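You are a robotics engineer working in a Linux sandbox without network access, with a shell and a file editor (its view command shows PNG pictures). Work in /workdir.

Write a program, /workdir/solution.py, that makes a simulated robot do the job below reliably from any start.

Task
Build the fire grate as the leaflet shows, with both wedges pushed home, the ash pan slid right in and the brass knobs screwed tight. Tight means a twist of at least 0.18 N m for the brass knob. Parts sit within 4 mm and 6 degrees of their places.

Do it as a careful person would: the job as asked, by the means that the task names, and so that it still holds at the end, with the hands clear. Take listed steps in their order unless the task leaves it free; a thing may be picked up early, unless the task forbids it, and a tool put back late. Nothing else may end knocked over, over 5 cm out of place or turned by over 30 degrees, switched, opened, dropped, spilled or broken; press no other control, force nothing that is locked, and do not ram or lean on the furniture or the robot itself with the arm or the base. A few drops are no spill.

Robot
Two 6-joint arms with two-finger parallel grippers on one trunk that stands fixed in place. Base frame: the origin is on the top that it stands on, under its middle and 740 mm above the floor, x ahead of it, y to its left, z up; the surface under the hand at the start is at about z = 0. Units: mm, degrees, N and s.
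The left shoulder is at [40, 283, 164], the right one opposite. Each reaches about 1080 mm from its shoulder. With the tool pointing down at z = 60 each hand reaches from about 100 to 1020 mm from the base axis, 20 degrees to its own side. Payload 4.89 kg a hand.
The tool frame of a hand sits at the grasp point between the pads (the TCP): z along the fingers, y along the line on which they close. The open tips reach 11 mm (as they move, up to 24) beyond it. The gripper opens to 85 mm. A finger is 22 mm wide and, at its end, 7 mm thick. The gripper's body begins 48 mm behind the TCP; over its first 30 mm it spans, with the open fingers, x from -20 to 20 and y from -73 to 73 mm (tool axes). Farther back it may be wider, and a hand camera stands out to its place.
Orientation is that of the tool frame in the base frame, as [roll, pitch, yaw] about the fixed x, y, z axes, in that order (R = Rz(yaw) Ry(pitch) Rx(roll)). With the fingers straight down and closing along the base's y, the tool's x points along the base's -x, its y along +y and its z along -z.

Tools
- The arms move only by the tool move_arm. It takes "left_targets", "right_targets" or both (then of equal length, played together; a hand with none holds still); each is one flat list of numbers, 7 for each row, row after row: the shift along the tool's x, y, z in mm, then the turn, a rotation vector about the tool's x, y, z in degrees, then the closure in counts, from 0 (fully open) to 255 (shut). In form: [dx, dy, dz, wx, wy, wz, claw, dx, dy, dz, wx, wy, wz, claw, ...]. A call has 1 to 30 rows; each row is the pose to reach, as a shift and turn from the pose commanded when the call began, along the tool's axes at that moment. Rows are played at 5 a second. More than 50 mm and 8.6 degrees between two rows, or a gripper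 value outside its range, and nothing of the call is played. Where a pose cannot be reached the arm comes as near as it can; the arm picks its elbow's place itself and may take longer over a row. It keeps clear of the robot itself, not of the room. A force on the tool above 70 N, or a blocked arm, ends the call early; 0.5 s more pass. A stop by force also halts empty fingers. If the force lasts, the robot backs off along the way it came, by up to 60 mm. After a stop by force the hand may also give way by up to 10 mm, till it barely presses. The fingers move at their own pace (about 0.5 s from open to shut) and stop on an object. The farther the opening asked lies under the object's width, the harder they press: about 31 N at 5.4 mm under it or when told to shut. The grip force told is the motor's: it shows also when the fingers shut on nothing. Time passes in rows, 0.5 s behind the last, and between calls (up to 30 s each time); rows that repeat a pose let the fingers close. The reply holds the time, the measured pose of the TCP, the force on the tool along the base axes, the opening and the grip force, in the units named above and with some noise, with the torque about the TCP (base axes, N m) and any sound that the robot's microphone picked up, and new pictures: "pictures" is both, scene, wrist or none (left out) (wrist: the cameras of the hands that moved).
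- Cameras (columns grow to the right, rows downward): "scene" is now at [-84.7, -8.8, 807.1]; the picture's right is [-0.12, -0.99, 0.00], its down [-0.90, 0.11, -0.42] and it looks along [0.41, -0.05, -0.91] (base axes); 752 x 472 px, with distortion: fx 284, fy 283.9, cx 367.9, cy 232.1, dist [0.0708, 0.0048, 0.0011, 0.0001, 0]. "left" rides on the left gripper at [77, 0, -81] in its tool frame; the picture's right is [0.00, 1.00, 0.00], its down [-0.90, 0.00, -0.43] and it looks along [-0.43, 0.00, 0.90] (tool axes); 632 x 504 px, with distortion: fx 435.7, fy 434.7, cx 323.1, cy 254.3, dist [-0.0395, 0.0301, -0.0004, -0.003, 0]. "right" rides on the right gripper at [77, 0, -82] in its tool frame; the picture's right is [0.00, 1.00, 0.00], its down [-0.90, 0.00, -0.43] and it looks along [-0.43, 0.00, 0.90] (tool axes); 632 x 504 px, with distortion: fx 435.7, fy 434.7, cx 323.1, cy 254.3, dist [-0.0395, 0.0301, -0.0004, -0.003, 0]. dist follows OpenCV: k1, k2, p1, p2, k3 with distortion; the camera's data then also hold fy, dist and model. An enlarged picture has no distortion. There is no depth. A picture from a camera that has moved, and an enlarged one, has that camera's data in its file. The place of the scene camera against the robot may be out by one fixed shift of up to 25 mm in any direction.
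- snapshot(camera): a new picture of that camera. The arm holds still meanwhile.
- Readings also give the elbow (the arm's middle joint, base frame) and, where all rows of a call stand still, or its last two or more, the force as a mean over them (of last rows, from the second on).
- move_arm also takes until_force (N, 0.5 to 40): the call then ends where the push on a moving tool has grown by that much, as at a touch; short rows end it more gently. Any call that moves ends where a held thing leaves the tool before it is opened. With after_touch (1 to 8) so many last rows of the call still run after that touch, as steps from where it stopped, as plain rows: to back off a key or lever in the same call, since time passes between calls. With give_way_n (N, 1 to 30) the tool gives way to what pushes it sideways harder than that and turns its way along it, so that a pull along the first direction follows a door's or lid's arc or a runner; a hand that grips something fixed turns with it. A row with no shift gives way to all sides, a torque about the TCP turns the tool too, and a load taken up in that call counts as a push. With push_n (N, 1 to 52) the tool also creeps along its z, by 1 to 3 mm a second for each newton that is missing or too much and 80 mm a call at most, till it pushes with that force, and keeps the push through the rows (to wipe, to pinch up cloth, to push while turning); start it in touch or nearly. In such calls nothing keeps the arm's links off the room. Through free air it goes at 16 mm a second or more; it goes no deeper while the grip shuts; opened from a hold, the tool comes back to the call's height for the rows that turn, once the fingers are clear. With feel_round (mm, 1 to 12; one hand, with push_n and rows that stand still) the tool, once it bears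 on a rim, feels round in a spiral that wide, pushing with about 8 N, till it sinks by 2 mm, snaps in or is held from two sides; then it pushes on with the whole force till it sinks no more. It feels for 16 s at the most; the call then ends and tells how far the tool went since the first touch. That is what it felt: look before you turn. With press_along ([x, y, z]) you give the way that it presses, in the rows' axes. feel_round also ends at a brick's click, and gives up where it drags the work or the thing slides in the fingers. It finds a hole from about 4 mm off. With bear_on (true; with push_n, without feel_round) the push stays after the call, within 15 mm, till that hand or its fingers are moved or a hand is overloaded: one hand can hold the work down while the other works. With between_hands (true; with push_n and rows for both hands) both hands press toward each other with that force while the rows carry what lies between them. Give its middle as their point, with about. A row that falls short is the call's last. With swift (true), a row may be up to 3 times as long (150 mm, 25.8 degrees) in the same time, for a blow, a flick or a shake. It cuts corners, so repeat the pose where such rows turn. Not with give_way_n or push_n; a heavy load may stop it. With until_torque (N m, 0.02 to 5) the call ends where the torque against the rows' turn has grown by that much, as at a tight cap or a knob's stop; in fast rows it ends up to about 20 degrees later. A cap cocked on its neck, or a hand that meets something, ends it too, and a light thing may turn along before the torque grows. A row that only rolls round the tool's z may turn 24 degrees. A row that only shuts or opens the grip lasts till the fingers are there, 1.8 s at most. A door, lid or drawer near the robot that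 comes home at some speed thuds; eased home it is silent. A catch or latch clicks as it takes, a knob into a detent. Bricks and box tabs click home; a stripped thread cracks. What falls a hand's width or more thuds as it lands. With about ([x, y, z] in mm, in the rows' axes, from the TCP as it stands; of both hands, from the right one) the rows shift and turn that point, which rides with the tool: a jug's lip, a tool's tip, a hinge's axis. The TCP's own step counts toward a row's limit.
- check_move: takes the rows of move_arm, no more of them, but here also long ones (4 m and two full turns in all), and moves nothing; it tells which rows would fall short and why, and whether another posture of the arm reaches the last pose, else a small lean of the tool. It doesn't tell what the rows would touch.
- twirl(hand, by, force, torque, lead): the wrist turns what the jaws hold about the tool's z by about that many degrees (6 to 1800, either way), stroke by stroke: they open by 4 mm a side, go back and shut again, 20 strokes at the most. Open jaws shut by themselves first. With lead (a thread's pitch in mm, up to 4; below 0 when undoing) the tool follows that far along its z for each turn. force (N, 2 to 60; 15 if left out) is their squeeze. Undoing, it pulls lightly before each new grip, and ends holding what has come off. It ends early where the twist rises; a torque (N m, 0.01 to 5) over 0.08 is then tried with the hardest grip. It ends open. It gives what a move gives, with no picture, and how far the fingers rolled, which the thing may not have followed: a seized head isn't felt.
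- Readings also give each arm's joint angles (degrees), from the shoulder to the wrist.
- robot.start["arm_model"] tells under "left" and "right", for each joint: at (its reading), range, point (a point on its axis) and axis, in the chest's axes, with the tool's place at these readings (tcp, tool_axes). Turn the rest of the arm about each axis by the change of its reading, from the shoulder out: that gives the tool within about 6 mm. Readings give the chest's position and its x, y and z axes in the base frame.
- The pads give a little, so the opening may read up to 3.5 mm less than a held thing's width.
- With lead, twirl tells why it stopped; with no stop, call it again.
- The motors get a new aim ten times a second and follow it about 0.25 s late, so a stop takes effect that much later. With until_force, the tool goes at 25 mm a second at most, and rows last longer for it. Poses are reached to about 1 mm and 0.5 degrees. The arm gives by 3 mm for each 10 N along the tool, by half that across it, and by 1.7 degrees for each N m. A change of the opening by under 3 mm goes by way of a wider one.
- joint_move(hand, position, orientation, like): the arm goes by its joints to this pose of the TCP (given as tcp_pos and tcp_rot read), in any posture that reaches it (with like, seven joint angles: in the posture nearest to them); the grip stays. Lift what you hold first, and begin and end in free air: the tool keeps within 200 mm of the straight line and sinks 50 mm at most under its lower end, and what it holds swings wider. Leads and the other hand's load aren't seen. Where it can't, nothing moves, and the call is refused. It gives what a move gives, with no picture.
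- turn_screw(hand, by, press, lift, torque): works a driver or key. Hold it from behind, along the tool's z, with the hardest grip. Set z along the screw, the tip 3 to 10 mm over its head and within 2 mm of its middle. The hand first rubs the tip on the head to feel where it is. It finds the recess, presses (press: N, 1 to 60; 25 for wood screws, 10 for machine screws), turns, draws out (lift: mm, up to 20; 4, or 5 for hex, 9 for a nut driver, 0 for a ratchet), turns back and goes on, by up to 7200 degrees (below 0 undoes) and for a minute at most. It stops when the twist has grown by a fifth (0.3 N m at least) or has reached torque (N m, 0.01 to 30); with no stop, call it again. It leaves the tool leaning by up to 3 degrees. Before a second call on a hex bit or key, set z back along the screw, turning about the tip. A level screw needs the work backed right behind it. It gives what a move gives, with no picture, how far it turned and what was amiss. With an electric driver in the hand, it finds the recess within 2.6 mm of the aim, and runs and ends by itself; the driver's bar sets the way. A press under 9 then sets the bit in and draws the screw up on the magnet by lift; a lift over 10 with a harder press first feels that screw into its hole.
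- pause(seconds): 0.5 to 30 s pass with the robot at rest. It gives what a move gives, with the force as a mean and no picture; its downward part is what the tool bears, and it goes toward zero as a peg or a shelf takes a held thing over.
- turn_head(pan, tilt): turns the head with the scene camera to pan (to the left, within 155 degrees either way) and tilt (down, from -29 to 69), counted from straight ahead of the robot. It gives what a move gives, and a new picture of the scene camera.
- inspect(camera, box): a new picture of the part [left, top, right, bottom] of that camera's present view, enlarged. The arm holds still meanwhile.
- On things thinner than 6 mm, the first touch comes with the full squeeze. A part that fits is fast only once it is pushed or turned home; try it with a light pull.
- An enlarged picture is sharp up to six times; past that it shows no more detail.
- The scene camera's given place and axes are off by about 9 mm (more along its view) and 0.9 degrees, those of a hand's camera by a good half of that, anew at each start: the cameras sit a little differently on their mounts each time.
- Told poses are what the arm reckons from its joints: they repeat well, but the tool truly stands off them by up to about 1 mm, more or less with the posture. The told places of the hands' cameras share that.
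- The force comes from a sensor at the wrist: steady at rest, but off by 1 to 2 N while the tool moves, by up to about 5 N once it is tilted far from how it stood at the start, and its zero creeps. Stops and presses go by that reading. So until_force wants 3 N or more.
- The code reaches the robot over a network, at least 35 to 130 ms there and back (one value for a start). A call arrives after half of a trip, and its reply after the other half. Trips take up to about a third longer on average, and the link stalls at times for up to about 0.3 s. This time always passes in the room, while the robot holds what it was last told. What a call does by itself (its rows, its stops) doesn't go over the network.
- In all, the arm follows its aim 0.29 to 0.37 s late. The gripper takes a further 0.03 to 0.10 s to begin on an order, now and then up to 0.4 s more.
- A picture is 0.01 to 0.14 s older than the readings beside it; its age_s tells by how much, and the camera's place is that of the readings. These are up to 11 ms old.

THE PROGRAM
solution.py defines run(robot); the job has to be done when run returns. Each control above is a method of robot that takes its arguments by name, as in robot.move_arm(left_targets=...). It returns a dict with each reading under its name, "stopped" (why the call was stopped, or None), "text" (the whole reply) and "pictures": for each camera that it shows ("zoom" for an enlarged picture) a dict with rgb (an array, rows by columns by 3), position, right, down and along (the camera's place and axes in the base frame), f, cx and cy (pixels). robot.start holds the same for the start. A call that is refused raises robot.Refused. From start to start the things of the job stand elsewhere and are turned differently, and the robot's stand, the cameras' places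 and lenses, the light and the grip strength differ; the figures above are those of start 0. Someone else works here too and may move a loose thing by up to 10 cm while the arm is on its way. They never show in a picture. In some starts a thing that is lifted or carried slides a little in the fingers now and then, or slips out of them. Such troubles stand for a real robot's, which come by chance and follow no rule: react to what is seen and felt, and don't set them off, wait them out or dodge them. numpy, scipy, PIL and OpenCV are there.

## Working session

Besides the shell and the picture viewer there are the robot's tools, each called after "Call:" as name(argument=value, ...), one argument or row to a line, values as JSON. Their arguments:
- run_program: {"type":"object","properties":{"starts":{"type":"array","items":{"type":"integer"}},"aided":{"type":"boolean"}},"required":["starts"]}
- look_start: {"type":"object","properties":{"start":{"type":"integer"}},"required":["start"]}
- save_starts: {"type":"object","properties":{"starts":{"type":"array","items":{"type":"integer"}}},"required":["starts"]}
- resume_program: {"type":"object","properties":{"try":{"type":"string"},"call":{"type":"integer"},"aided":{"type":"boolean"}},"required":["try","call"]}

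Start 0 reads:
time: 0.0
left_tcp_pos: [621.4, 201.6, 314.7]
left_tcp_rot: [-180.0, 0.0, -180.0]
left_contact_force: [0.0, 0.0, 0.0]
left_wrist_torque: [0.0, 0.0, 0.0]
left_opening: 85.2
left_finger_force: 0.0
left_joint angles: [8.4, 13.0, 0.0, 80.1, 93.1, 90.0, 8.4]
left_elbow: [154.0, 399.0, 577.8]
right_tcp_pos: [547.7, -277.4, 329.1]
right_tcp_rot: [-179.9, 0.0, 180.0]
right_contact_force: [0.0, 0.0, 0.0]
right_wrist_torque: [0.0, 0.0, 0.0]
right_opening: 85.2
right_finger_force: 0.0
right_joint angles: [1.1, -0.2, 0.0, 92.8, 92.6, 90.1, 1.0]
right_elbow: [59.1, -413.0, 589.2]
chest position: [0.1, -0.0, 164.0]
chest axes: [[1.0, 0.0, 0.0], [0.0, 1.0, 0.0], [0.0, 0.0, 1.0]]
head pan, tilt: [-6.7, 65.4]
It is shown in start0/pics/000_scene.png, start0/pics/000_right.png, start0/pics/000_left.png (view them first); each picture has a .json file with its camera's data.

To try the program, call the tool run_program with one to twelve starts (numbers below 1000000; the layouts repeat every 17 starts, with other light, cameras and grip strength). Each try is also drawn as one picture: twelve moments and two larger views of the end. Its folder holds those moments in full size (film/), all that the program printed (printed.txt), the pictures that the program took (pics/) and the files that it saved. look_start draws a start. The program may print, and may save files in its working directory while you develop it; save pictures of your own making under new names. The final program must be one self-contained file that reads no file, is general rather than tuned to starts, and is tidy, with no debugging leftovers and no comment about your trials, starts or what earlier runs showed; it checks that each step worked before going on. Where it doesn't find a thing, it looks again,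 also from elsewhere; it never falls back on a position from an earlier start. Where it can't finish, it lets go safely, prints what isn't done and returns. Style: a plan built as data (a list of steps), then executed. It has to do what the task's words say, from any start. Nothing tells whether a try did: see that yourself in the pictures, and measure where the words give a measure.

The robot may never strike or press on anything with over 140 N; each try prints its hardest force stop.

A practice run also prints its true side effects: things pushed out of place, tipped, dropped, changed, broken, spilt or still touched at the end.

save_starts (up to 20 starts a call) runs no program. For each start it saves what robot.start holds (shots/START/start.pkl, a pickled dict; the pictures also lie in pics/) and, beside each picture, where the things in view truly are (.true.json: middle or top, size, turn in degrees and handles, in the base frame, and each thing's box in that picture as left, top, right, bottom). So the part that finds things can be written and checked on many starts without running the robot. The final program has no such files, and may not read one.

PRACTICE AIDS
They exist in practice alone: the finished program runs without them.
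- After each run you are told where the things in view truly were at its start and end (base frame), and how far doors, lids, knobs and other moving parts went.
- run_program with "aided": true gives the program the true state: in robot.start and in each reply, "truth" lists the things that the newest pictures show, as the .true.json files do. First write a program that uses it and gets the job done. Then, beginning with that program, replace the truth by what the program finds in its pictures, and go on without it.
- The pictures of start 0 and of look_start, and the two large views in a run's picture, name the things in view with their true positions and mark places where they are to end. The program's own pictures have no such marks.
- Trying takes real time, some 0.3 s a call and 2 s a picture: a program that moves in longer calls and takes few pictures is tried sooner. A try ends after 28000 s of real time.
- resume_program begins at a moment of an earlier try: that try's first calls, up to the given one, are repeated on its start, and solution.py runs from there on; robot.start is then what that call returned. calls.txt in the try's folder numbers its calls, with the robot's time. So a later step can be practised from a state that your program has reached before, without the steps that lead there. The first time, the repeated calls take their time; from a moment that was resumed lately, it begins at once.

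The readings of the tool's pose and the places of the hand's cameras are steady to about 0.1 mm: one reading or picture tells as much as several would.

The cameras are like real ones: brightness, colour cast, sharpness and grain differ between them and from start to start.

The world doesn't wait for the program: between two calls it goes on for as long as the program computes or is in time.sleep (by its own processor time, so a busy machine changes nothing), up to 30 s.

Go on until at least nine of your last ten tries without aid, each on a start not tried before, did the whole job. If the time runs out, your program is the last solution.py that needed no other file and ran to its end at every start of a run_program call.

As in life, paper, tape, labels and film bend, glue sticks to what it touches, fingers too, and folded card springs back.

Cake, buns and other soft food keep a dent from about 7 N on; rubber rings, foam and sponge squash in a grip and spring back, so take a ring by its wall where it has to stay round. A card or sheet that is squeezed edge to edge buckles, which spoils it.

```bash
cd /workdir; ls -laR . | head -50; cat start0/pics/*.json; nproc; free -g
```

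```text
.:
total 16
drwxr-xr-x  4 agent agent 4096 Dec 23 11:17 .
drwxr-xr-x 22 root  root  4096 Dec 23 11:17 ..
drwxr-xr-x  2 agent agent 4096 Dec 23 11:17 pics
drwxr-xr-x  3 agent agent 4096 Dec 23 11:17 start0

./pics:
total 8
drwxr-xr-x 2 agent agent 4096 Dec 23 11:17 .
drwxr-xr-x 4 agent agent 4096 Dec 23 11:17 ..

./start0:
total 12
drwxr-xr-x 3 agent agent 4096 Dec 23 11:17 .
drwxr-xr-x 4 agent agent 4096 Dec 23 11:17 ..
drwxr-xr-x 2 agent agent 4096 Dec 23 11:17 pics

./start0/pics:
total 1372
drwxr-xr-x 2 agent agent   4096 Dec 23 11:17 .
drwxr-xr-x 3 agent agent   4096 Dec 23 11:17 ..
-rw-r--r-- 1 agent agent    271 Jan  1  1970 000_left.json
-rw-r--r-- 1 agent agent 415824 Jan  1  1970 000_left.png
-rw-r--r-- 1 agent agent    270 Jan  1  1970 000_right.json
-rw-r--r-- 1 agent agent 398493 Jan  1  1970 000_right.png
-rw-r--r-- 1 agent agent    271 Jan  1  1970 000_scene.json
-rw-r--r-- 1 agent agent 562929 Jan  1  1970 000_scene.png
{"position": [544.2, 201.7, 395.2], "right": [-0.0004, 1.0, -0.0005], "down": [0.903, 0.0006, 0.4297], "along": [0.4297, -0.0004, -0.903], "f": 435.7, "cx": 323.1, "cy": 254.3, "fy": 434.7, "dist": [-0.0395, 0.0301, -0.0004, -0.003, 0], "model": "radial", "age_s": 0.024}{"position": [472.5, -276.6, 409.7], "right": [0.0001, 1.0, -0.002], "down": [0.9033, 0.0007, 0.429], "along": [0.429, -0.0019, -0.9033], "f": 435.7, "cx": 323.1, "cy": 254.3, "fy": 434.7, "dist": [-0.0395, 0.0301, -0.0004, -0.003, 0], "model": "radial", "age_s": 0.049}{"position": [-84.7, -8.8, 807.1], "right": [-0.116, -0.9932, 0.0], "down": [-0.9035, 0.1055, -0.4155], "along": [0.4127, -0.0482, -0.9096], "f": 284.0, "cx": 367.9, "cy": 232.1, "fy": 283.9, "dist": [0.0708, 0.0048, 0.0011, 0.0001, 0], "model": "radial", "age_s": 0.049}2
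               total        used        free      shared  buff/cache   available
Mem:               3           0           3           0           0           3
Swap:              0           0           0
```

View /workdir/start0/pics/000_scene.png

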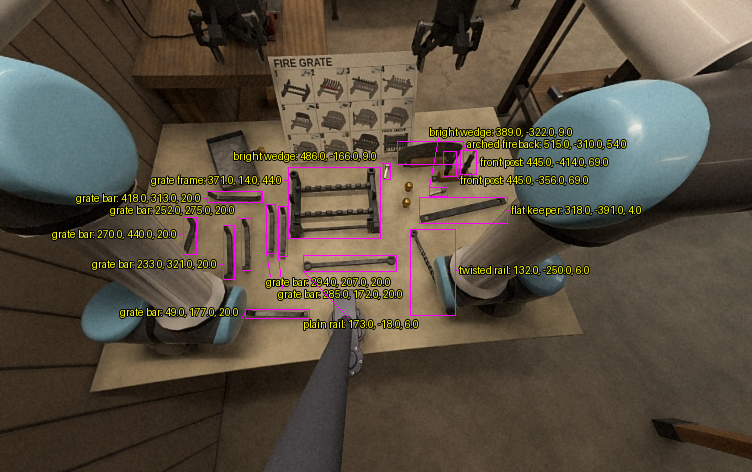

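View /workdir/start0/pics/000_left.png

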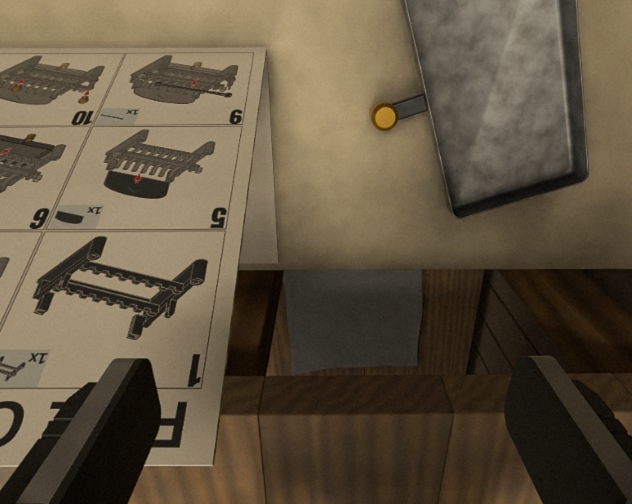

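View /workdir/start0/pics/000_right.png

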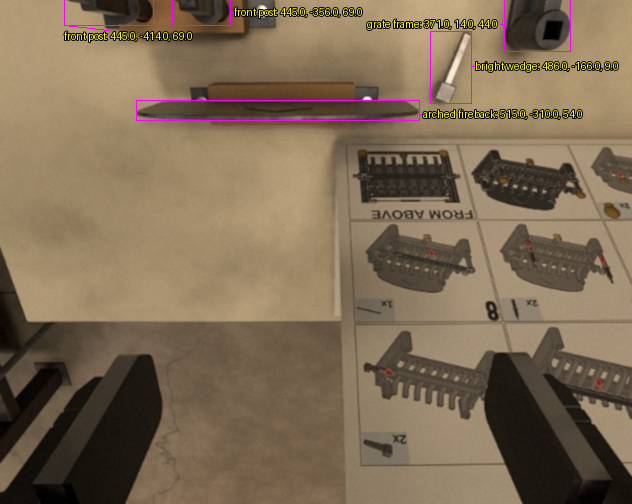

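Call:
save_starts(
  starts=[0,1,2,3,4,5,6,7,8,9,10,11,12,13,14,15,16],
)

```text
shots/0: start.pkl, pics/000_scene.true.json, pics/000_right.true.json, pics/000_left.true.json
shots/1: start.pkl, pics/000_scene.true.json, pics/000_right.true.json, pics/000_left.true.json
shots/2: start.pkl, pics/000_scene.true.json, pics/000_right.true.json, pics/000_left.true.json
shots/3: start.pkl, pics/000_scene.true.json, pics/000_right.true.json, pics/000_left.true.json
shots/4: start.pkl, pics/000_scene.true.json, pics/000_right.true.json, pics/000_left.true.json
shots/5: start.pkl, pics/000_scene.true.json, pics/000_right.true.json, pics/000_left.true.json
shots/6: start.pkl, pics/000_scene.true.json, pics/000_right.true.json, pics/000_left.true.json
shots/7: start.pkl, pics/000_scene.true.json, pics/000_right.true.json, pics/000_left.true.json
shots/8: start.pkl, pics/000_scene.true.json, pics/000_right.true.json, pics/000_left.true.json
shots/9: start.pkl, pics/000_scene.true.json, pics/000_right.true.json, pics/000_left.true.json
shots/10: start.pkl, pics/000_scene.true.json, pics/000_right.true.json, pics/000_left.true.json
shots/11: start.pkl, pics/000_scene.true.json, pics/000_right.true.json, pics/000_left.true.json
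shots/12: start.pkl, pics/000_scene.true.json, pics/000_right.true.json, pics/000_left.true.json
shots/13: start.pkl, pics/000_scene.true.json, pics/000_right.true.json, pics/000_left.true.json
shots/14: start.pkl, pics/000_scene.true.json, pics/000_right.true.json, pics/000_left.true.json
shots/15: start.pkl, pics/000_scene.true.json, pics/000_right.true.json, pics/000_left.true.json
shots/16: start.pkl, pics/000_scene.true.json, pics/000_right.true.json, pics/000_left.true.json
```

```bash
cd /workdir; ls -R shots/0; cat shots/0/pics/000_scene.true.json; echo; cat shots/0/pics/000_left.true.json; echo; python3 -c "
import pickle
s=pickle.load(open('shots/0/start.pkl','rb'))
for k,v in s.items():
    if k=='pictures':
        for c,p in v.items(): print(c,{a:(b if a!='rgb' else b.shape) for a,b in p.items()})
    else: print(k,':',v)
"; python3 -V; python3 -c "import cv2,scipy,numpy;print(cv2.__version__,scipy.__version__,numpy.__version__)"; pip list 2>/dev/null
```

```text
shots/0:
pics
start.pkl

shots/0/pics:
000_left.json
000_left.png
000_left.true.json
000_right.json
000_right.png
000_right.true.json
000_scene.json
000_scene.png
000_scene.true.json
{"time_s": 0.0, "things": [{"name": "grate frame", "centre": [371.0, 14.0, 44.0], "size": [271.0, 211.0, 87.0], "yaw": 89.0, "tilt": 0, "foot_top_z": [0.0, 87.0], "box": [288, 167, 380, 238]}, {"name": "grate bar", "centre": [270.0, 440.0, 20.0], "size": [159.0, 12.0, 41.0], "yaw": -8.0, "tilt": 0, "foot_top_z": [0.0, 41.0], "box": [183, 217, 196, 254]}, {"name": "grate bar", "centre": [49.0, 177.0, 20.0], "size": [159.0, 12.0, 41.0], "yaw": -97.0, "tilt": 0, "foot_top_z": [0.0, 41.0], "box": [245, 309, 309, 318]}, {"name": "grate bar", "centre": [418.0, 313.0, 20.0], "size": [159.0, 12.0, 41.0], "yaw": 84.0, "tilt":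 0, "foot_top_z": [0.0, 41.0], "box": [207, 191, 262, 202]}, {"name": "grate bar", "centre": [233.0, 321.0, 20.0], "size": [159.0, 12.0, 41.0], "yaw": 7.0, "tilt": 0, "foot_top_z": [0.0, 41.0], "box": [223, 225, 234, 279]}, {"name": "grate bar", "centre": [252.0, 275.0, 20.0], "size": [159.0, 12.0, 41.0], "yaw": 5.0, "tilt": 0, "foot_top_z": [0.0, 41.0], "box": [241, 218, 251, 270]}, {"name": "grate bar", "centre": [294.0, 207.0, 20.0], "size": [159.0, 12.0, 41.0], "yaw": 2.0, "tilt": 0, "foot_top_z": [0.0, 41.0], "box": [266, 204, 275, 253]}, {"name": "grate bar", "centre": [285.0, 172.0, 20.0], "size": [159.0, 12.0, 41.0], "yaw": 0.0, "tilt": 0, "foot_top_z": [0.0, 41.0], "box": [278, 206, 287, 256]}, {"name": "flat keeper", "centre": [318.0, -391.0, 4.0], "size": [284.0, 23.0, 8.0], "yaw": 99.0, "tilt": 0, "foot_top_z": [0.0, 8.0], "box": [419, 197, 507, 223]}, {"name": "bright wedge", "centre": [486.0, -166.0, 9.0], "size": [56.0, 14.0, 18.0], "yaw": -20.0, "tilt": 0, "foot_top_z": [0.0, 18.0], "box": [383, 163, 390, 179]}, {"name": "front post", "centre": [445.0, -356.0, 69.0], "size": [23.0, 23.0, 129.0], "yaw": -90.0, "tilt": 0, "foot_top_z": [4.0, 133.0], "box": [443, 151, 456, 176]}, {"name": "bright wedge", "centre": [389.0, -322.0, 9.0], "size": [56.0, 14.0, 18.0], "yaw": -78.0, "tilt": 0, "foot_top_z": [0.0, 18.0], "box": [429, 187, 447, 196]}, {"name": "front post", "centre": [445.0, -414.0, 69.0], "size": [23.0, 23.0, 129.0], "yaw": -90.0, "tilt": 0, "foot_top_z": [4.0, 133.0], "box": [460, 150, 476, 174]}, {"name": "plain rail", "centre": [173.0, -18.0, 6.0], "size": [270.0, 26.0, 12.0], "yaw": -91.0, "tilt": 0, "foot_top_z": [0.0, 12.0], "box": [303, 255, 396, 271]}, {"name": "twisted rail", "centre": [132.0, -250.0, 6.0], "size": [266.0, 22.0, 12.0], "yaw":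 14.0, "tilt": 0, "foot_top_z": [0.0, 12.0], "box": [410, 229, 455, 315]}, {"name": "arched fireback", "centre": [515.0, -310.0, 54.0], "size": [210.0, 6.0, 92.0], "yaw": -90.0, "tilt": 0, "foot_top_z": [8.0, 100.0], "box": [397, 141, 463, 164]}]}
{"time_s": 0.0, "things": [{"name": "grate frame", "centre": [371.0, 14.0, 44.0], "size": [271.0, 211.0, 87.0], "yaw": 89.0, "tilt": 0, "foot_top_z": [0.0, 87.0]}, {"name": "grate bar", "centre": [270.0, 440.0, 20.0], "size": [159.0, 12.0, 41.0], "yaw": -8.0, "tilt": 0, "foot_top_z": [0.0, 41.0]}, {"name": "grate bar", "centre": [49.0, 177.0, 20.0], "size": [159.0, 12.0, 41.0], "yaw": -97.0, "tilt": 0, "foot_top_z": [0.0, 41.0]}, {"name": "grate bar", "centre": [418.0, 313.0, 20.0], "size": [159.0, 12.0, 41.0], "yaw": 84.0, "tilt": 0, "foot_top_z": [0.0, 41.0]}, {"name": "grate bar", "centre": [233.0, 321.0, 20.0], "size": [159.0, 12.0, 41.0], "yaw": 7.0, "tilt": 0, "foot_top_z": [0.0, 41.0]}, {"name": "grate bar", "centre": [252.0, 275.0, 20.0], "size": [159.0, 12.0, 41.0], "yaw": 5.0, "tilt": 0, "foot_top_z": [0.0, 41.0]}, {"name": "grate bar", "centre": [294.0, 207.0, 20.0], "size": [159.0, 12.0, 41.0], "yaw": 2.0, "tilt": 0, "foot_top_z": [0.0, 41.0]}, {"name": "grate bar", "centre": [285.0, 172.0, 20.0], "size": [159.0, 12.0, 41.0], "yaw": 0.0, "tilt": 0, "foot_top_z": [0.0, 41.0]}, {"name": "flat keeper", "centre": [318.0, -391.0, 4.0], "size": [284.0, 23.0, 8.0], "yaw": 99.0, "tilt": 0, "foot_top_z": [0.0, 8.0]}, {"name": "bright wedge", "centre": [486.0, -166.0, 9.0], "size": [56.0, 14.0, 18.0], "yaw": -20.0, "tilt": 0, "foot_top_z": [0.0, 18.0]}, {"name": "front post", "centre": [445.0, -356.0, 69.0], "size": [23.0, 23.0, 129.0], "yaw": -90.0, "tilt": 0, "foot_top_z": [4.0, 133.0]}, {"name": "bright wedge", "centre": [389.0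, -322.0, 9.0], "size": [56.0, 14.0, 18.0], "yaw": -78.0, "tilt": 0, "foot_top_z": [0.0, 18.0]}, {"name": "front post", "centre": [445.0, -414.0, 69.0], "size": [23.0, 23.0, 129.0], "yaw": -90.0, "tilt": 0, "foot_top_z": [4.0, 133.0]}, {"name": "plain rail", "centre": [173.0, -18.0, 6.0], "size": [270.0, 26.0, 12.0], "yaw": -91.0, "tilt": 0, "foot_top_z": [0.0, 12.0]}, {"name": "twisted rail", "centre": [132.0, -250.0, 6.0], "size": [266.0, 22.0, 12.0], "yaw": 14.0, "tilt": 0, "foot_top_z": [0.0, 12.0]}, {"name": "arched fireback", "centre": [515.0, -310.0, 54.0], "size": [210.0, 6.0, 92.0], "yaw": -90.0, "tilt": 0, "foot_top_z": [8.0, 100.0]}]}
stopped : None
text : time: 0.0
left_tcp_pos: [621.4, 201.6, 314.7]
left_tcp_rot: [-180.0, 0.0, -180.0]
left_contact_force: [0.0, 0.0, 0.0]
left_wrist_torque: [0.0, 0.0, 0.0]
left_opening: 85.2
left_finger_force: 0.0
left_joint angles: [8.4, 13.0, 0.0, 80.1, 93.1, 90.0, 8.4]
left_elbow: [154.0, 399.0, 577.8]
right_tcp_pos: [547.7, -277.4, 329.1]
right_tcp_rot: [-179.9, 0.0, 180.0]
right_contact_force: [0.0, 0.0, 0.0]
right_wrist_torque: [0.0, 0.0, 0.0]
right_opening: 85.2
right_finger_force: 0.0
right_joint angles: [1.1, -0.2, 0.0, 92.8, 92.6, 90.1, 1.0]
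right_elbow: [59.1, -413.0, 589.2]
chest position: [0.1, -0.0, 164.0]
chest axes: [[1.0, 0.0, 0.0], [0.0, 1.0, 0.0], [0.0, 0.0, 1.0]]
head pan, tilt: [-6.7, 65.4]
time : 0.0
left_tcp_pos : [621.4, 201.6, 314.7]
left_tcp_rot : [-180.0, 0.0, -180.0]
left_contact_force : [0.0, 0.0, 0.0]
left_wrist_torque : [0.0, 0.0, 0.0]
left_opening : 85.2
left_finger_force : 0.0
left_joint angles : [8.4, 13.0, 0.0, 80.1, 93.1, 90.0, 8.4]
left_elbow : [154.0, 399.0, 577.8]
right_tcp_pos : [547.7, -277.4, 329.1]
right_tcp_rot : [-179.9, 0.0, 180.0]
right_contact_force : [0.0, 0.0, 0.0]
right_wrist_torque : [0.0, 0.0, 0.0]
right_opening : 85.2
right_finger_force : 0.0
right_joint angles : [1.1, -0.2, 0.0, 92.8, 92.6, 90.1, 1.0]
right_elbow : [59.1, -413.0, 589.2]
chest position : [0.1, -0.0, 164.0]
chest axes : [[1.0, 0.0, 0.0], [0.0, 1.0, 0.0], [0.0, 0.0, 1.0]]
head pan, tilt : [-6.7, 65.4]
scene {'position': array([-84.7,  -8.8, 807.1]), 'right': array([-0.116 , -0.9932,  0.    ]), 'down': array([-0.9035,  0.1055, -0.4155]), 'along': array([ 0.4127, -0.0482, -0.9096]), 'f': 284.0, 'cx': 367.9, 'cy': 232.1, 'fy': 283.9, 'dist': array([0.0708, 0.0048, 0.0011, 0.0001, 0.    ]), 'model': 'radial', 'age_s': 0.049, 'rgb': (472, 752, 3)}
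right {'position': array([ 472.5, -276.6,  409.7]), 'right': array([ 1.e-04,  1.e+00, -2.e-03]), 'down': array([9.033e-01, 7.000e-04, 4.290e-01]), 'along': array([ 0.429 , -0.0019, -0.9033]), 'f': 435.7, 'cx': 323.1, 'cy': 254.3, 'fy': 434.7, 'dist': array([-0.0395,  0.0301, -0.0004, -0.003 ,  0.    ]), 'model': 'radial', 'age_s': 0.049, 'rgb': (504, 632, 3)}
left {'position': array([544.2, 201.7, 395.2]), 'right': array([-4.e-04,  1.e+00, -5.e-04]), 'down': array([9.030e-01, 6.000e-04, 4.297e-01]), 'along': array([ 4.297e-01, -4.000e-04, -9.030e-01]), 'f': 435.7, 'cx': 323.1, 'cy': 254.3, 'fy': 434.7, 'dist': array([-0.0395,  0.0301, -0.0004, -0.003 ,  0.    ]), 'model': 'radial', 'age_s': 0.024, 'rgb': (504, 632, 3)}
arm_model : {'left': {'at': [8.39, 13.03, 0.0, 80.08, 93.1, 90.0, 8.43], 'range': [[-170.0, 170.0], [-95.0, 112.0], [0.0, 0.0], [2.0, 164.0], [-66.0, 273.0], [-170.0, 170.0], [-175.0, 175.0]], 'point': [[60.0, 420.0, 0.0], [39.9, 283.5, 0.0], [39.9, 283.5, 0.0], [153.8, 399.1, 414.1], [541.0, 341.9, 392.8], [522.5, 216.3, 392.8], [621.4, 201.7, 292.8]], 'axis': [[0.0, 0.0, -1.0], [0.146, 0.9893, 0.0], [0.0, 0.0, 0.0], [0.146, 0.9893, 0.0], [-0.146, -0.9893, 0.0], [0.9893, -0.146, -0.0001], [0.0001, -0.0001, 1.0]], 'slides': [False, False, False, False, False, False, False], 'tcp': [621.4, 201.7, 150.8], 'tool_axes': [[-1.0, -0.0007, 0.0001], [-0.0007, 1.0, 0.0001], [-0.0001, 0.0001, -1.0]]}, 'right': {'at': [1.05, -0.17, 0.0, 92.78, 92.56, 90.08, 1.03], 'range': [[-170.0, 170.0], [-95.0, 112.0], [0.0, 0.0], [2.0, 164.0], [-66.0, 273.0], [-170.0, 170.0], [-175.0, 175.0]], 'point': [[60.0, -420.0, 0.0], [57.5, -282.0, 0.0], [57.5, -282.0, 0.0], [58.6, -413.0, 425.0], [450.1, -405.8, 407.2], [447.8, -278.9, 407.2], [547.7, -277.2, 307.1]], 'axis': [[0.0, 0.0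, 1.0], [-0.0184, 0.9998, 0.0], [0.0, 0.0, 0.0], [-0.0184, 0.9998, 0.0], [0.0184, -0.9998, 0.0], [-0.9998, -0.0184, 0.0008], [-0.0007, -0.0015, -1.0]], 'slides': [False, False, False, False, False, False, False], 'tcp': [547.6, -277.4, 165.1], 'tool_axes': [[-1.0, -0.0004, 0.0007], [-0.0004, 1.0, -0.0015], [-0.0007, -0.0015, -1.0]]}}
Python 3.13.15
4.12.0 1.16.1 2.3.5
```

```bash
cd /workdir; mkdir -p v; cat > mont.py <<'E'
import cv2,numpy as np,sys
ims=[]
for s in range(17):
    im=cv2.imread(f'shots/{s}/pics/000_scene.png')[30:380,120:620]
    im=cv2.resize(im,None,fx=1.6,fy=1.6,interpolation=cv2.INTER_CUBIC)
    cv2.putText(im,str(s),(5,25),0,0.9,(0,255,255),2)
    ims.append(im)
while len(ims)%4: ims.append(ims[0]*0)
for k in range(len(ims)//4):
    a=ims[4*k:4*k+4]
    cv2.imwrite(f'v/m{k}.png',np.vstack([np.hstack(a[:2]),np.hstack(a[2:])]))
E
python3 mont.py; python3 -c "
import json
for s in range(17):
    d=json.load(open(f'shots/{s}/pics/000_scene.true.json'))
    print('---',s,[k for k in d if k not in('things','time_s')])
    for t in d['things']: print('  ',t['name'],t['centre'],t['size'],t['yaw'],t['tilt'],t['foot_top_z'],{k:v for k,v in t.items() if k not in('name','centre','size','yaw','tilt','foot_top_z','box')} or '')
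" | sed 's/\.0//g'; which gcc g++ cc clang; python3 -c "help('modules')" 2>/dev/null | tr -s ' \n' ' ' | head -c 3500
```

```text
--- 0 []
   grate frame [371, 14, 44] [271, 211, 87] 89 0 [0, 87] 
   grate bar [270, 440, 20] [159, 12, 41] -8 0 [0, 41] 
   grate bar [49, 177, 20] [159, 12, 41] -97 0 [0, 41] 
   grate bar [418, 313, 20] [159, 12, 41] 84 0 [0, 41] 
   grate bar [233, 321, 20] [159, 12, 41] 7 0 [0, 41] 
   grate bar [252, 275, 20] [159, 12, 41] 5 0 [0, 41] 
   grate bar [294, 207, 20] [159, 12, 41] 2 0 [0, 41] 
   grate bar [285, 172, 20] [159, 12, 41] 0 0 [0, 41] 
   flat keeper [318, -391, 4] [284, 23, 8] 99 0 [0, 8] 
   bright wedge [486, -166, 9] [56, 14, 18] -20 0 [0, 18] 
   front post [445, -356, 69] [23, 23, 129] -90 0 [4, 133] 
   bright wedge [389, -322, 9] [56, 14, 18] -78 0 [0, 18] 
   front post [445, -414, 69] [23, 23, 129] -90 0 [4, 133] 
   plain rail [173, -18, 6] [270, 26, 12] -91 0 [0, 12] 
   twisted rail [132, -250, 6] [266, 22, 12] 14 0 [0, 12] 
   arched fireback [515, -310, 54] [210, 6, 92] -90 0 [8, 100] 
--- 1 []
   grate frame [354, 19, 44] [271, 211, 87] -101 0 [0, 87] 
   grate bar [251, 471, 20] [159, 12, 41] 163 0 [0, 41] 
   grate bar [261, 396, 20] [159, 12, 41] -7 0 [0, 41] 
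   grate bar [232, 329, 20] [159, 12, 41] 3 0 [0, 41] 
   grate bar [134, 288, 20] [159, 12, 41] -3 0 [0, 41] 
   grate bar [200, 252, 20] [159, 12, 41] -3 0 [0, 41] 
   grate bar [154, 204, 20] [159, 12, 41] -3 0 [0, 41] 
   grate bar [146, 30, 20] [159, 12, 41] 124 0 [0, 41] 
   flat keeper [265, -320, 4] [284, 23, 8] -90 0 [0, 8] 
   bright wedge [317, -221, 9] [56, 14, 18] 125 0 [0, 18] 
   front post [395, -356, 69] [23, 23, 129] -90 0 [4, 133] 
   bright wedge [336, -316, 9] [56, 14, 18] 124 0 [0, 18] 
   front post [395, -414, 69] [23, 23, 129] -90 0 [4, 133] 
   plain rail [205, -315, 6] [270, 26, 12] 92 0 [0, 12] 
   twisted rail [105, -226, 6] [266, 22, 12] -107 0 [0, 12] 
   arched fireback [465, -310, 54] [210, 6, 92] -90 0 [8, 100] 
--- 2 []
   grate frame [395, 59, 44] [271, 211, 87] -89 0 [0, 87] 
   grate bar [70, 199, 20] [159, 12, 41] 89 0 [0, 41] 
   grate bar [198, 408, 20] [159, 12, 41] 126 0 [0, 41] 
   grate bar [287, 258, 20] [159, 12, 41] -12 0 [0, 41] 
   grate bar [173, 119, 20] [159, 12, 41] 138 0 [0, 41] 
   grate bar [156, 10, 20] [159, 12, 41] 174 0 [0, 41] 
   flat keeper [429, -464, 4] [284, 23, 8] -178 0 [0, 8] 
   bright wedge [367, -183, 9] [56, 14, 18] 123 0 [0, 18] 
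   front post [445, -306, 69] [23, 23, 129] -90 0 [4, 133] 
   bright wedge [364, -284, 9] [56, 14, 18] -65 0 [0, 18] 
   front post [445, -364, 69] [23, 23, 129] -90 0 [4, 133] 
   plain rail [250, -297, 6] [270, 26, 12] -73 0 [0, 12] 
   twisted rail [112, -190, 6] [266, 22, 12] 78 0 [0, 12] 
   arched fireback [515, -260, 54] [210, 6, 92] -90 0 [8, 100] 
   ash pan [515, 415, 14] [212, 166, 27] -84 0 [0, 27] 
   brass knob [425, -126, 17] [28, 28, 34] 178 0 [0, 34] 
--- 3 []
   grate frame [409, -27, 44] [271, 211, 87] -87 0 [0, 87] 
   grate bar [293, 332, 20] [159, 12, 41] -2 0 [0, 41] 
   grate bar [117, 264, 20] [159, 12, 41] -178 0 [0, 41] 
   grate bar [284, 422, 20] [159, 12, 41] 146 0 [0, 41] 
   grate bar [323, 250, 20] [159, 12, 41] -9 0 [0, 41] 
   grate bar [224, -28, 20] [159, 12, 41] -61 0 [0, 41] 
   grate bar [263, 175, 20] [159, 12, 41] 12 0 [0, 41] 
   grate bar [126, 85, 20] [159, 12, 41] 166 0 [0, 41] 
   flat keeper [303, -384, 4] [284, 23, 8] -89 0 [0, 8] 
   bright wedge [421, -286, 9] [56, 14, 18] 88 0 [0, 18] 
   front post [445, -406, 69] [23, 23, 129] -90 0 [4, 133] 
   bright wedge [390, -378, 9] [56, 14, 18] 137 0 [0, 18] 
   front post [445, -464, 69] [23, 23, 129] -90 0 [4, 133] 
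   plain rail [199, -363, 6] [270, 26, 12] -82 0 [0, 12] 
   twisted rail [76, -221, 6] [266, 22, 12] -95 0 [0, 12] 
   arched fireback [515, -360, 54] [210, 6, 92] -90 0 [8, 100] 
--- 4 []
   grate frame [323, -69, 44] [271, 211, 87] 9 0 [0, 87] 
   grate bar [240, 467, 20] [159, 12, 41] -171 0 [0, 41] 
   grate bar [95, 303, 20] [159, 12, 41] -178 0 [0, 41] 
   grate bar [232, 124, 20] [159, 12, 41] 176 0 [0, 41] 
   grate bar [222, 255, 20] [159, 12, 41] 2 0 [0, 41] 
   grate bar [287, 211, 20] [159, 12, 41] 7 0 [0, 41] 
   grate bar [266, 172, 20] [159, 12, 41] -1 0 [0, 41] 
   grate bar [462, 138, 20] [159, 12, 41] 17 0 [0, 41] 
   flat keeper [317, -488, 4] [284, 23, 8] 98 0 [0, 8] 
   bright wedge [346, -294, 9] [56, 14, 18] -113 0 [0, 18] 
   front post [445, -406, 69] [23, 23, 129] -90 0 [4, 133] 
   bright wedge [397, -382, 9] [56, 14, 18] -97 0 [0, 18] 
   front post [445, -464, 69] [23, 23, 129] -90 0 [4, 133] 
   plain rail [260, -370, 6] [270, 26, 12] -90 0 [0, 12] 
   twisted rail [185, -382, 6] [266, 22, 12] -85 0 [0, 12] 
   arched fireback [515, -360, 54] [210, 6, 92] -90 0 [8, 100] 
--- 5 []
   grate frame [364, 57, 44] [271, 211, 87] -89 0 [0, 87] 
   grate bar [240, 453, 20] [159, 12, 41] -2 0 [0, 41] 
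   grate bar [333, 384, 20] [159, 12, 41] 26 0 [0, 41] 
   grate bar [136, 70, 20] [159, 12, 41] -63 0 [0, 41] 
   grate bar [280, 312, 20] [159, 12, 41] 3 0 [0, 41] 
   grate bar [109, 207, 20] [159, 12, 41] -1 0 [0, 41] 
   grate bar [440, 332, 20] [159, 12, 41] -93 0 [0, 41] 
   flat keeper [262, -246, 4] [284, 23, 8] -91 0 [0, 8] 
   bright wedge [314, -138, 9] [56, 14, 18] -122 0 [0, 18] 
   front post [395, -306, 69] [23, 23, 129] -90 0 [4, 133] 
   bright wedge [312, -341, 9] [56, 14, 18] 112 0 [0, 18] 
   front post [395, -364, 69] [23, 23, 129] -90 0 [4, 133] 
   plain rail [215, -229, 6] [270, 26, 12] 91 0 [0, 12] 
   twisted rail [144, -264, 6] [266, 22, 12] -91 0 [0, 12] 
   arched fireback [465, -260, 54] [210, 6, 92] -90 0 [8, 100] 
   ash pan [571, 362, 14] [212, 166, 27] 80 0 [0, 27] 
--- 6 []
   grate frame [300, 67, 44] [271, 211, 87] -3 0 [0, 87] 
   grate bar [286, 535, 20] [159, 12, 41] 0 0 [0, 41] 
   grate bar [227, 483, 20] [159, 12, 41] 7 0 [0, 41] 
   grate bar [244, 347, 20] [159, 12, 41] -31 0 [0, 41] 
   grate bar [350, 341, 20] [159, 12, 41] -82 0 [0, 41] 
   grate bar [87, 258, 20] [159, 12, 41] 50 0 [0, 41] 
   grate bar [291, 222, 20] [159, 12, 41] -180 0 [0, 41] 
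   flat keeper [254, -205, 4] [284, 23, 8] -83 0 [0, 8] 
   bright wedge [346, -158, 9] [56, 14, 18] 29 0 [0, 18] 
   front post [395, -256, 69] [23, 23, 129] -90 0 [4, 133] 
   bright wedge [326, -324, 9] [56, 14, 18] -38 0 [0, 18] 
   front post [395, -314, 69] [23, 23, 129] -90 0 [4, 133] 
   plain rail [44, -279, 6] [270, 26, 12] -172 0 [0, 12] 
   twisted rail [91, 4, 6] [266, 22, 12] 91 0 [0, 12] 
   arched fireback [465, -210, 54] [210, 6, 92] -90 0 [8, 100] 
   ash pan [554, 443, 14] [212, 166, 27] 114 0 [0, 27] 
--- 7 []
   grate frame [407, -47, 44] [271, 211, 87] -96 0 [0, 87] 
   grate bar [233, 395, 20] [159, 12, 41] -179 0 [0, 41] 
   grate bar [136, 44, 20] [159, 12, 41] -123 0 [0, 41] 
   grate bar [249, 331, 20] [159, 12, 41] -20 0 [0, 41] 
   grate bar [113, 215, 20] [159, 12, 41] -146 0 [0, 41] 
   grate bar [399, 470, 20] [159, 12, 41] 17 0 [0, 41] 
   grate bar [314, 150, 20] [159, 12, 41] 0 0 [0, 41] 
   grate bar [285, 122, 20] [159, 12, 41] 0 0 [0, 41] 
   flat keeper [310, -371, 4] [284, 23, 8] -90 0 [0, 8] 
   bright wedge [384, -237, 9] [56, 14, 18] -32 0 [0, 18] 
   front post [445, -406, 69] [23, 23, 129] -90 0 [4, 133] 
   bright wedge [438, -306, 9] [56, 14, 18] -120 0 [0, 18] 
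   front post [445, -464, 69] [23, 23, 129] -90 0 [4, 133] 
   plain rail [247, -417, 6] [270, 26, 12] -86 0 [0, 12] 
   twisted rail [147, -228, 6] [266, 22, 12] 74 0 [0, 12] 
   arched fireback [515, -360, 54] [210, 6, 92] -90 0 [8, 100] 
--- 8 []
   grate frame [380, 52, 44] [271, 211, 87] -84 0 [0, 87] 
   grate bar [430, 532, 20] [159, 12, 41] 177 0 [0, 41] 
   grate bar [263, 273, 20] [159, 12, 41] -13 0 [0, 41] 
   grate bar [331, 381, 20] [159, 12, 41] -7 0 [0, 41] 
   grate bar [336, 449, 20] [159, 12, 41] -3 0 [0, 41] 
   grate bar [123, 167, 20] [159, 12, 41] 47 0 [0, 41] 
   grate bar [285, 222, 20] [159, 12, 41] 0 0 [0, 41] 
   flat keeper [299, -280, 4] [284, 23, 8] -85 0 [0, 8] 
   bright wedge [392, -158, 9] [56, 14, 18] -65 0 [0, 18] 
   front post [445, -306, 69] [23, 23, 129] -90 0 [4, 133] 
   bright wedge [380, -265, 9] [56, 14, 18] 96 0 [0, 18] 
   front post [445, -364, 69] [23, 23, 129] -90 0 [4, 133] 
   plain rail [158, -397, 6] [270, 26, 12] -91 0 [0, 12] 
   twisted rail [176, -83, 6] [266, 22, 12] 104 0 [0, 12] 
   arched fireback [515, -260, 54] [210, 6, 92] -90 0 [8, 100] 
   ash pan [564, 366, 14] [212, 166, 27] 157 0 [0, 27] 
--- 9 []
   grate frame [378, 42, 44] [271, 211, 87] -90 0 [0, 87] 
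   grate bar [308, 417, 20] [159, 12, 41] 56 0 [0, 41] 
   grate bar [159, 244, 20] [159, 12, 41] -83 0 [0, 41] 
   grate bar [415, 373, 20] [159, 12, 41] -110 0 [0, 41] 
   grate bar [274, 319, 20] [159, 12, 41] -3 0 [0, 41] 
   grate bar [310, 255, 20] [159, 12, 41] 4 0 [0, 41] 
   grate bar [311, 212, 20] [159, 12, 41] 8 0 [0, 41] 
   flat keeper [303, -282, 4] [284, 23, 8] -92 0 [0, 8] 
   bright wedge [358, -211, 9] [56, 14, 18] 86 0 [0, 18] 
   front post [445, -306, 69] [23, 23, 129] -90 0 [4, 133] 
   bright wedge [373, -333, 9] [56, 14, 18] 3 0 [0, 18] 
   front post [445, -364, 69] [23, 23, 129] -90 0 [4, 133] 
   plain rail [101, -183, 6] [270, 26, 12] 63 0 [0, 12] 
   twisted rail [234, -96, 6] [266, 22, 12] 94 0 [0, 12] 
   arched fireback [515, -260, 54] [210, 6, 92] -90 0 [8, 100] 
   ash pan [592, 437, 14] [212, 166, 27] 55 0 [0, 27] 
--- 10 []
   grate frame [400, 72, 44] [271, 211, 87] -91 0 [0, 87] 
   grate bar [311, 527, 20] [159, 12, 41] 135 0 [0, 41] 
   grate bar [292, 419, 20] [159, 12, 41] -11 0 [0, 41] 
   grate bar [492, 233, 20] [159, 12, 41] 179 0 [0, 41] 
   grate bar [237, 245, 20] [159, 12, 41] -97 0 [0, 41] 
   grate bar [425, 389, 20] [159, 12, 41] 88 0 [0, 41] 
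   grate bar [138, 16, 20] [159, 12, 41] 167 0 [0, 41] 
   grate bar [114, 252, 20] [159, 12, 41] 54 0 [0, 41] 
   flat keeper [390, -375, 4] [284, 23, 8] 86 0 [0, 8] 
   bright wedge [467, -178, 9] [56, 14, 18] -125 0 [0, 18] 
   front post [445, -306, 69] [23, 23, 129] -90 0 [4, 133] 
   bright wedge [218, -265, 9] [56, 14, 18] 96 0 [0, 18] 
   front post [445, -364, 69] [23, 23, 129] -90 0 [4, 133] 
   plain rail [295, -270, 6] [270, 26, 12] -91 0 [0, 12] 
   twisted rail [153, -169, 6] [266, 22, 12] -78 0 [0, 12] 
   arched fireback [515, -260, 54] [210, 6, 92] -90 0 [8, 100] 
--- 11 []
   grate frame [370, -49, 44] [271, 211, 87] -90 0 [0, 87] 
   grate bar [298, 253, 20] [159, 12, 41] 175 0 [0, 41] 
   grate bar [380, 478, 20] [159, 12, 41] 20 0 [0, 41] 
   grate bar [301, 293, 20] [159, 12, 41] 1 0 [0, 41] 
   grate bar [144, 41, 20] [159, 12, 41] -60 0 [0, 41] 
   grate bar [287, 158, 20] [159, 12, 41] 0 0 [0, 41] 
   grate bar [228, 366, 20] [159, 12, 41] 23 0 [0, 41] 
   grate bar [225, 43, 20] [159, 12, 41] -96 0 [0, 41] 
   flat keeper [306, -374, 4] [284, 23, 8] -89 0 [0, 8] 
   bright wedge [389, -219, 9] [56, 14, 18] -156 0 [0, 18] 
   front post [445, -406, 69] [23, 23, 129] -90 0 [4, 133] 
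   bright wedge [390, -379, 9] [56, 14, 18] -95 0 [0, 18] 
   front post [445, -464, 69] [23, 23, 129] -90 0 [4, 133] 
   plain rail [260, -370, 6] [270, 26, 12] -90 0 [0, 12] 
   twisted rail [178, -389, 6] [266, 22, 12] -103 0 [0, 12] 
   arched fireback [515, -360, 54] [210, 6, 92] -90 0 [8, 100] 
--- 12 []
   grate frame [367, 32, 44] [271, 211, 87] -89 0 [0, 87] 
   grate bar [313, 434, 20] [159, 12, 41] -178 0 [0, 41] 
   grate bar [307, 400, 20] [159, 12, 41] 1 0 [0, 41] 
   grate bar [190, 132, 20] [159, 12, 41] 82 0 [0, 41] 
   grate bar [186, 322, 20] [159, 12, 41] 94 0 [0, 41] 
   grate bar [302, 353, 20] [159, 12, 41] 10 0 [0, 41] 
   grate bar [316, 274, 20] [159, 12, 41] 22 0 [0, 41] 
   flat keeper [307, -273, 4] [284, 23, 8] -88 0 [0, 8] 
   bright wedge [373, -179, 9] [56, 14, 18] 136 0 [0, 18] 
   front post [445, -306, 69] [23, 23, 129] -90 0 [4, 133] 
   bright wedge [395, -273, 9] [56, 14, 18] -87 0 [0, 18] 
   front post [445, -364, 69] [23, 23, 129] -90 0 [4, 133] 
   plain rail [254, -273, 6] [270, 26, 12] -90 0 [0, 12] 
   twisted rail [132, -179, 6] [266, 22, 12] -65 0 [0, 12] 
   arched fireback [515, -260, 54] [210, 6, 92] -90 0 [8, 100] 
   ash pan [547, 353, 14] [212, 166, 27] 34 0 [0, 27] 
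--- 13 []
   grate frame [334, 83, 44] [271, 211, 87] 89 0 [0, 87] 
   grate bar [157, 180, 20] [159, 12, 41] -122 0 [0, 41] 
   grate bar [282, 408, 20] [159, 12, 41] -6 0 [0, 41] 
   grate bar [332, 508, 20] [159, 12, 41] -51 0 [0, 41] 
   grate bar [286, 342, 20] [159, 12, 41] -1 0 [0, 41] 
   grate bar [265, 291, 20] [159, 12, 41] -4 0 [0, 41] 
   grate bar [509, 147, 20] [159, 12, 41] -103 0 [0, 41] 
   grate bar [129, -6, 20] [159, 12, 41] 91 0 [0, 41] 
   flat keeper [307, -265, 4] [284, 23, 8] -89 0 [0, 8] 
   bright wedge [380, -150, 9] [56, 14, 18] -107 0 [0, 18] 
   front post [445, -306, 69] [23, 23, 129] -90 0 [4, 133] 
   bright wedge [386, -313, 9] [56, 14, 18] -104 0 [0, 18] 
   front post [445, -364, 69] [23, 23, 129] -90 0 [4, 133] 
   plain rail [257, -262, 6] [270, 26, 12] -88 0 [0, 12] 
   twisted rail [135, -222, 6] [266, 22, 12] 119 0 [0, 12] 
   arched fireback [515, -260, 54] [210, 6, 92] -90 0 [8, 100] 
--- 14 []
   grate frame [418, 50, 44] [271, 211, 87] -87 0 [0, 87] 
   grate bar [303, 547, 20] [159, 12, 41] -166 0 [0, 41] 
   grate bar [359, 469, 20] [159, 12, 41] 21 0 [0, 41] 
   grate bar [271, 326, 20] [159, 12, 41] 86 0 [0, 41] 
   grate bar [364, 292, 20] [159, 12, 41] 84 0 [0, 41] 
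   grate bar [208, 283, 20] [159, 12, 41] -104 0 [0, 41] 
   grate bar [127, 203, 20] [159, 12, 41] 71 0 [0, 41] 
   grate bar [173, 36, 20] [159, 12, 41] 152 0 [0, 41] 
   flat keeper [459, -447, 4] [284, 23, 8] 179 0 [0, 8] 
   bright wedge [434, -188, 9] [56, 14, 18] -2 0 [0, 18] 
   front post [445, -306, 69] [23, 23, 129] -90 0 [4, 133] 
   bright wedge [371, -298, 9] [56, 14, 18] -89 0 [0, 18] 
   front post [445, -364, 69] [23, 23, 129] -90 0 [4, 133] 
   plain rail [253, -283, 6] [270, 26, 12] -90 0 [0, 12] 
   twisted rail [153, -167, 6] [266, 22, 12] 93 0 [0, 12] 
   arched fireback [515, -260, 54] [210, 6, 92] -90 0 [8, 100] 
--- 15 []
   grate frame [406, 46, 44] [271, 211, 87] -87 0 [0, 87] 
   grate bar [381, 526, 20] [159, 12, 41] -87 0 [0, 41] 
   grate bar [410, 319, 20] [159, 12, 41] 86 0 [0, 41] 
   grate bar [248, 430, 20] [159, 12, 41] -4 0 [0, 41] 
   grate bar [221, 348, 20] [159, 12, 41] 20 0 [0, 41] 
   grate bar [245, 165, 20] [159, 12, 41] -101 0 [0, 41] 
   grate bar [239, -37, 20] [159, 12, 41] 87 0 [0, 41] 
   grate bar [126, 51, 20] [159, 12, 41] -65 0 [0, 41] 
   flat keeper [307, -257, 4] [284, 23, 8] -101 0 [0, 8] 
   bright wedge [381, -165, 9] [56, 14, 18] -85 0 [0, 18] 
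   front post [445, -306, 69] [23, 23, 129] -90 0 [4, 133] 
   bright wedge [389, -287, 9] [56, 14, 18] 137 0 [0, 18] 
   front post [445, -364, 69] [23, 23, 129] -90 0 [4, 133] 
   plain rail [81, -212, 6] [270, 26, 12] -124 0 [0, 12] 
   twisted rail [227, -292, 6] [266, 22, 12] -91 0 [0, 12] 
   arched fireback [515, -260, 54] [210, 6, 92] -90 0 [8, 100] 
--- 16 []
   grate frame [399, 68, 44] [271, 211, 87] -93 0 [0, 87] 
   grate bar [280, 290, 20] [159, 12, 41] -14 0 [0, 41] 
   grate bar [291, 490, 20] [159, 12, 41] 12 0 [0, 41] 
   grate bar [259, 412, 20] [159, 12, 41] -15 0 [0, 41] 
   grate bar [275, 353, 20] [159, 12, 41] 8 0 [0, 41] 
   grate bar [311, 563, 20] [159, 12, 41] -165 0 [0, 41] 
   grate bar [131, 57, 20] [159, 12, 41] -7 0 [0, 41] 
   grate bar [177, 154, 20] [159, 12, 41] -154 0 [0, 41] 
   flat keeper [266, -275, 4] [284, 23, 8] -86 0 [0, 8] 
   bright wedge [366, -184, 9] [56, 14, 18] -117 0 [0, 18] 
   front post [445, -306, 69] [23, 23, 129] -90 0 [4, 133] 
   bright wedge [351, -303, 9] [56, 14, 18] 151 0 [0, 18] 
   front post [445, -364, 69] [23, 23, 129] -90 0 [4, 133] 
   plain rail [46, -193, 6] [270, 26, 12] 106 0 [0, 12] 
   twisted rail [183, -217, 6] [266, 22, 12] -105 0 [0, 12] 
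   arched fireback [515, -260, 54] [210, 6, 92] -90 0 [8, 100] 
 Please wait a moment while I gather a list of all available modules... OpenGL _statistics fileinput resource PIL _string fnmatch rlcompleter __future__ _strptime fractions robot_link __hello__ _struct fsspec runpy __phello__ _suggestions ftplib sched _abc _symtable functools scipy _aix_support _sysconfig gc secrets _android_support _sysconfigdata__linux_x86_64-linux-gnu genericpath select _apple_support _testbuffer getopt selectors _ast _testcapi getpass shelve _asyncio _testclinic gettext shlex _bisect _testclinic_limited glfw shutil _blake2 _testexternalinspection glob signal _bz2 _testimportmultiple graphlib site _codecs _testinternalcapi grp smtplib _codecs_cn _testlimitedcapi gzip socket _codecs_hk _testmultiphase hashlib socketserver _codecs_iso2022 _testsinglephase heapq sqlite3 _codecs_jp _thread hmac sre_compile _codecs_kr _threading_local html sre_constants _codecs_tw _tokenize http sre_parse _collections _tracemalloc idlelib ssl _collections_abc _typing imaplib stat _colorize _uuid importlib statistics _compat_pickle _warnings importlib_resources string _compression _weakref inspect stringprep _contextvars _weakrefset io struct _csv _xxtestfuzz ipaddress subprocess _ctypes _zoneinfo itertools symtable _ctypes_test abc json sys _curses absl keyword sysconfig _curses_panel antigravity linecache syslog _datetime argparse locale tabnanny _dbm array logging tarfile _decimal ast lzma tempfile _elementtree asyncio mailbox termios _functools atexit marshal test _gdbm base64 math textwrap _hashlib bdb mimetypes this _heapq binascii mmap threading _imp bisect modulefinder time _interpchannels builtins mont timeit _interpqueues bz2 mujoco tkinter _interpreters cProfile multiprocessing token _io calendar netrc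 tokenize _ios_support cmath ntpath tomllib _json cmd nturl2path trace _locale code numbers traceback _lsprof codecs numpy tracemalloc _lzma codeop opcode tty _markupbase collections operator turtle _md5 colorsys optparse turtledemo _multibytecodec compileall os types _multiprocessing concurrent pathlib typing _opcode configparser pdb typing_extensions _opcode_metadata contextlib pickle unicodedata _operator contextvars pickletools unittest _osx_support copy pkgutil urllib _pickle copyreg platform uuid _posixshmem csv plistlib venv _posixsubprocess ctypes poplib warnings _py_abc curses posix wave _pydatetime cv2 posixpath weakref _pydecimal dataclasses pprint webbrowser _pyio datetime profile wsgiref _pylong dbm pstats xml _pyrepl decimal pty xmlrpc _queue difflib pwd xxlimited _random dis py_compile xxlimited_35 _sha1 doctest pyclbr xxsubtype _sha2 email pydoc zipapp _sha3 encodings pydoc_data zipfile _signal ensurepip pyexpat zipimport _sitebuiltins enum queue zipp _socket errno quopri zlib _sqlite3 etils random zoneinfo _sre faulthandler re _ssl fcntl readline _stat filecmp reprlib Enter any module name to get more help. Or, type "modules spam" to search for modules whose name or summary contain the string "spam". which: no gcc in (/usr/local/sbin:/usr/local/bin:/usr/sbin:/usr/bin:/sbin:/bin)
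which: no g++ in (/usr/local/sbin:/usr/local/bin:/usr/sbin:/usr/bin:/sbin:/bin)
which: no cc in (/usr/local/sbin:/usr/local/bin:/usr/sbin:/usr/bin:/sbin:/bin)
which: no clang in (/usr/local/sbin:/usr/local/bin:/usr/sbin:/usr/bin:/sbin:/bin)
```

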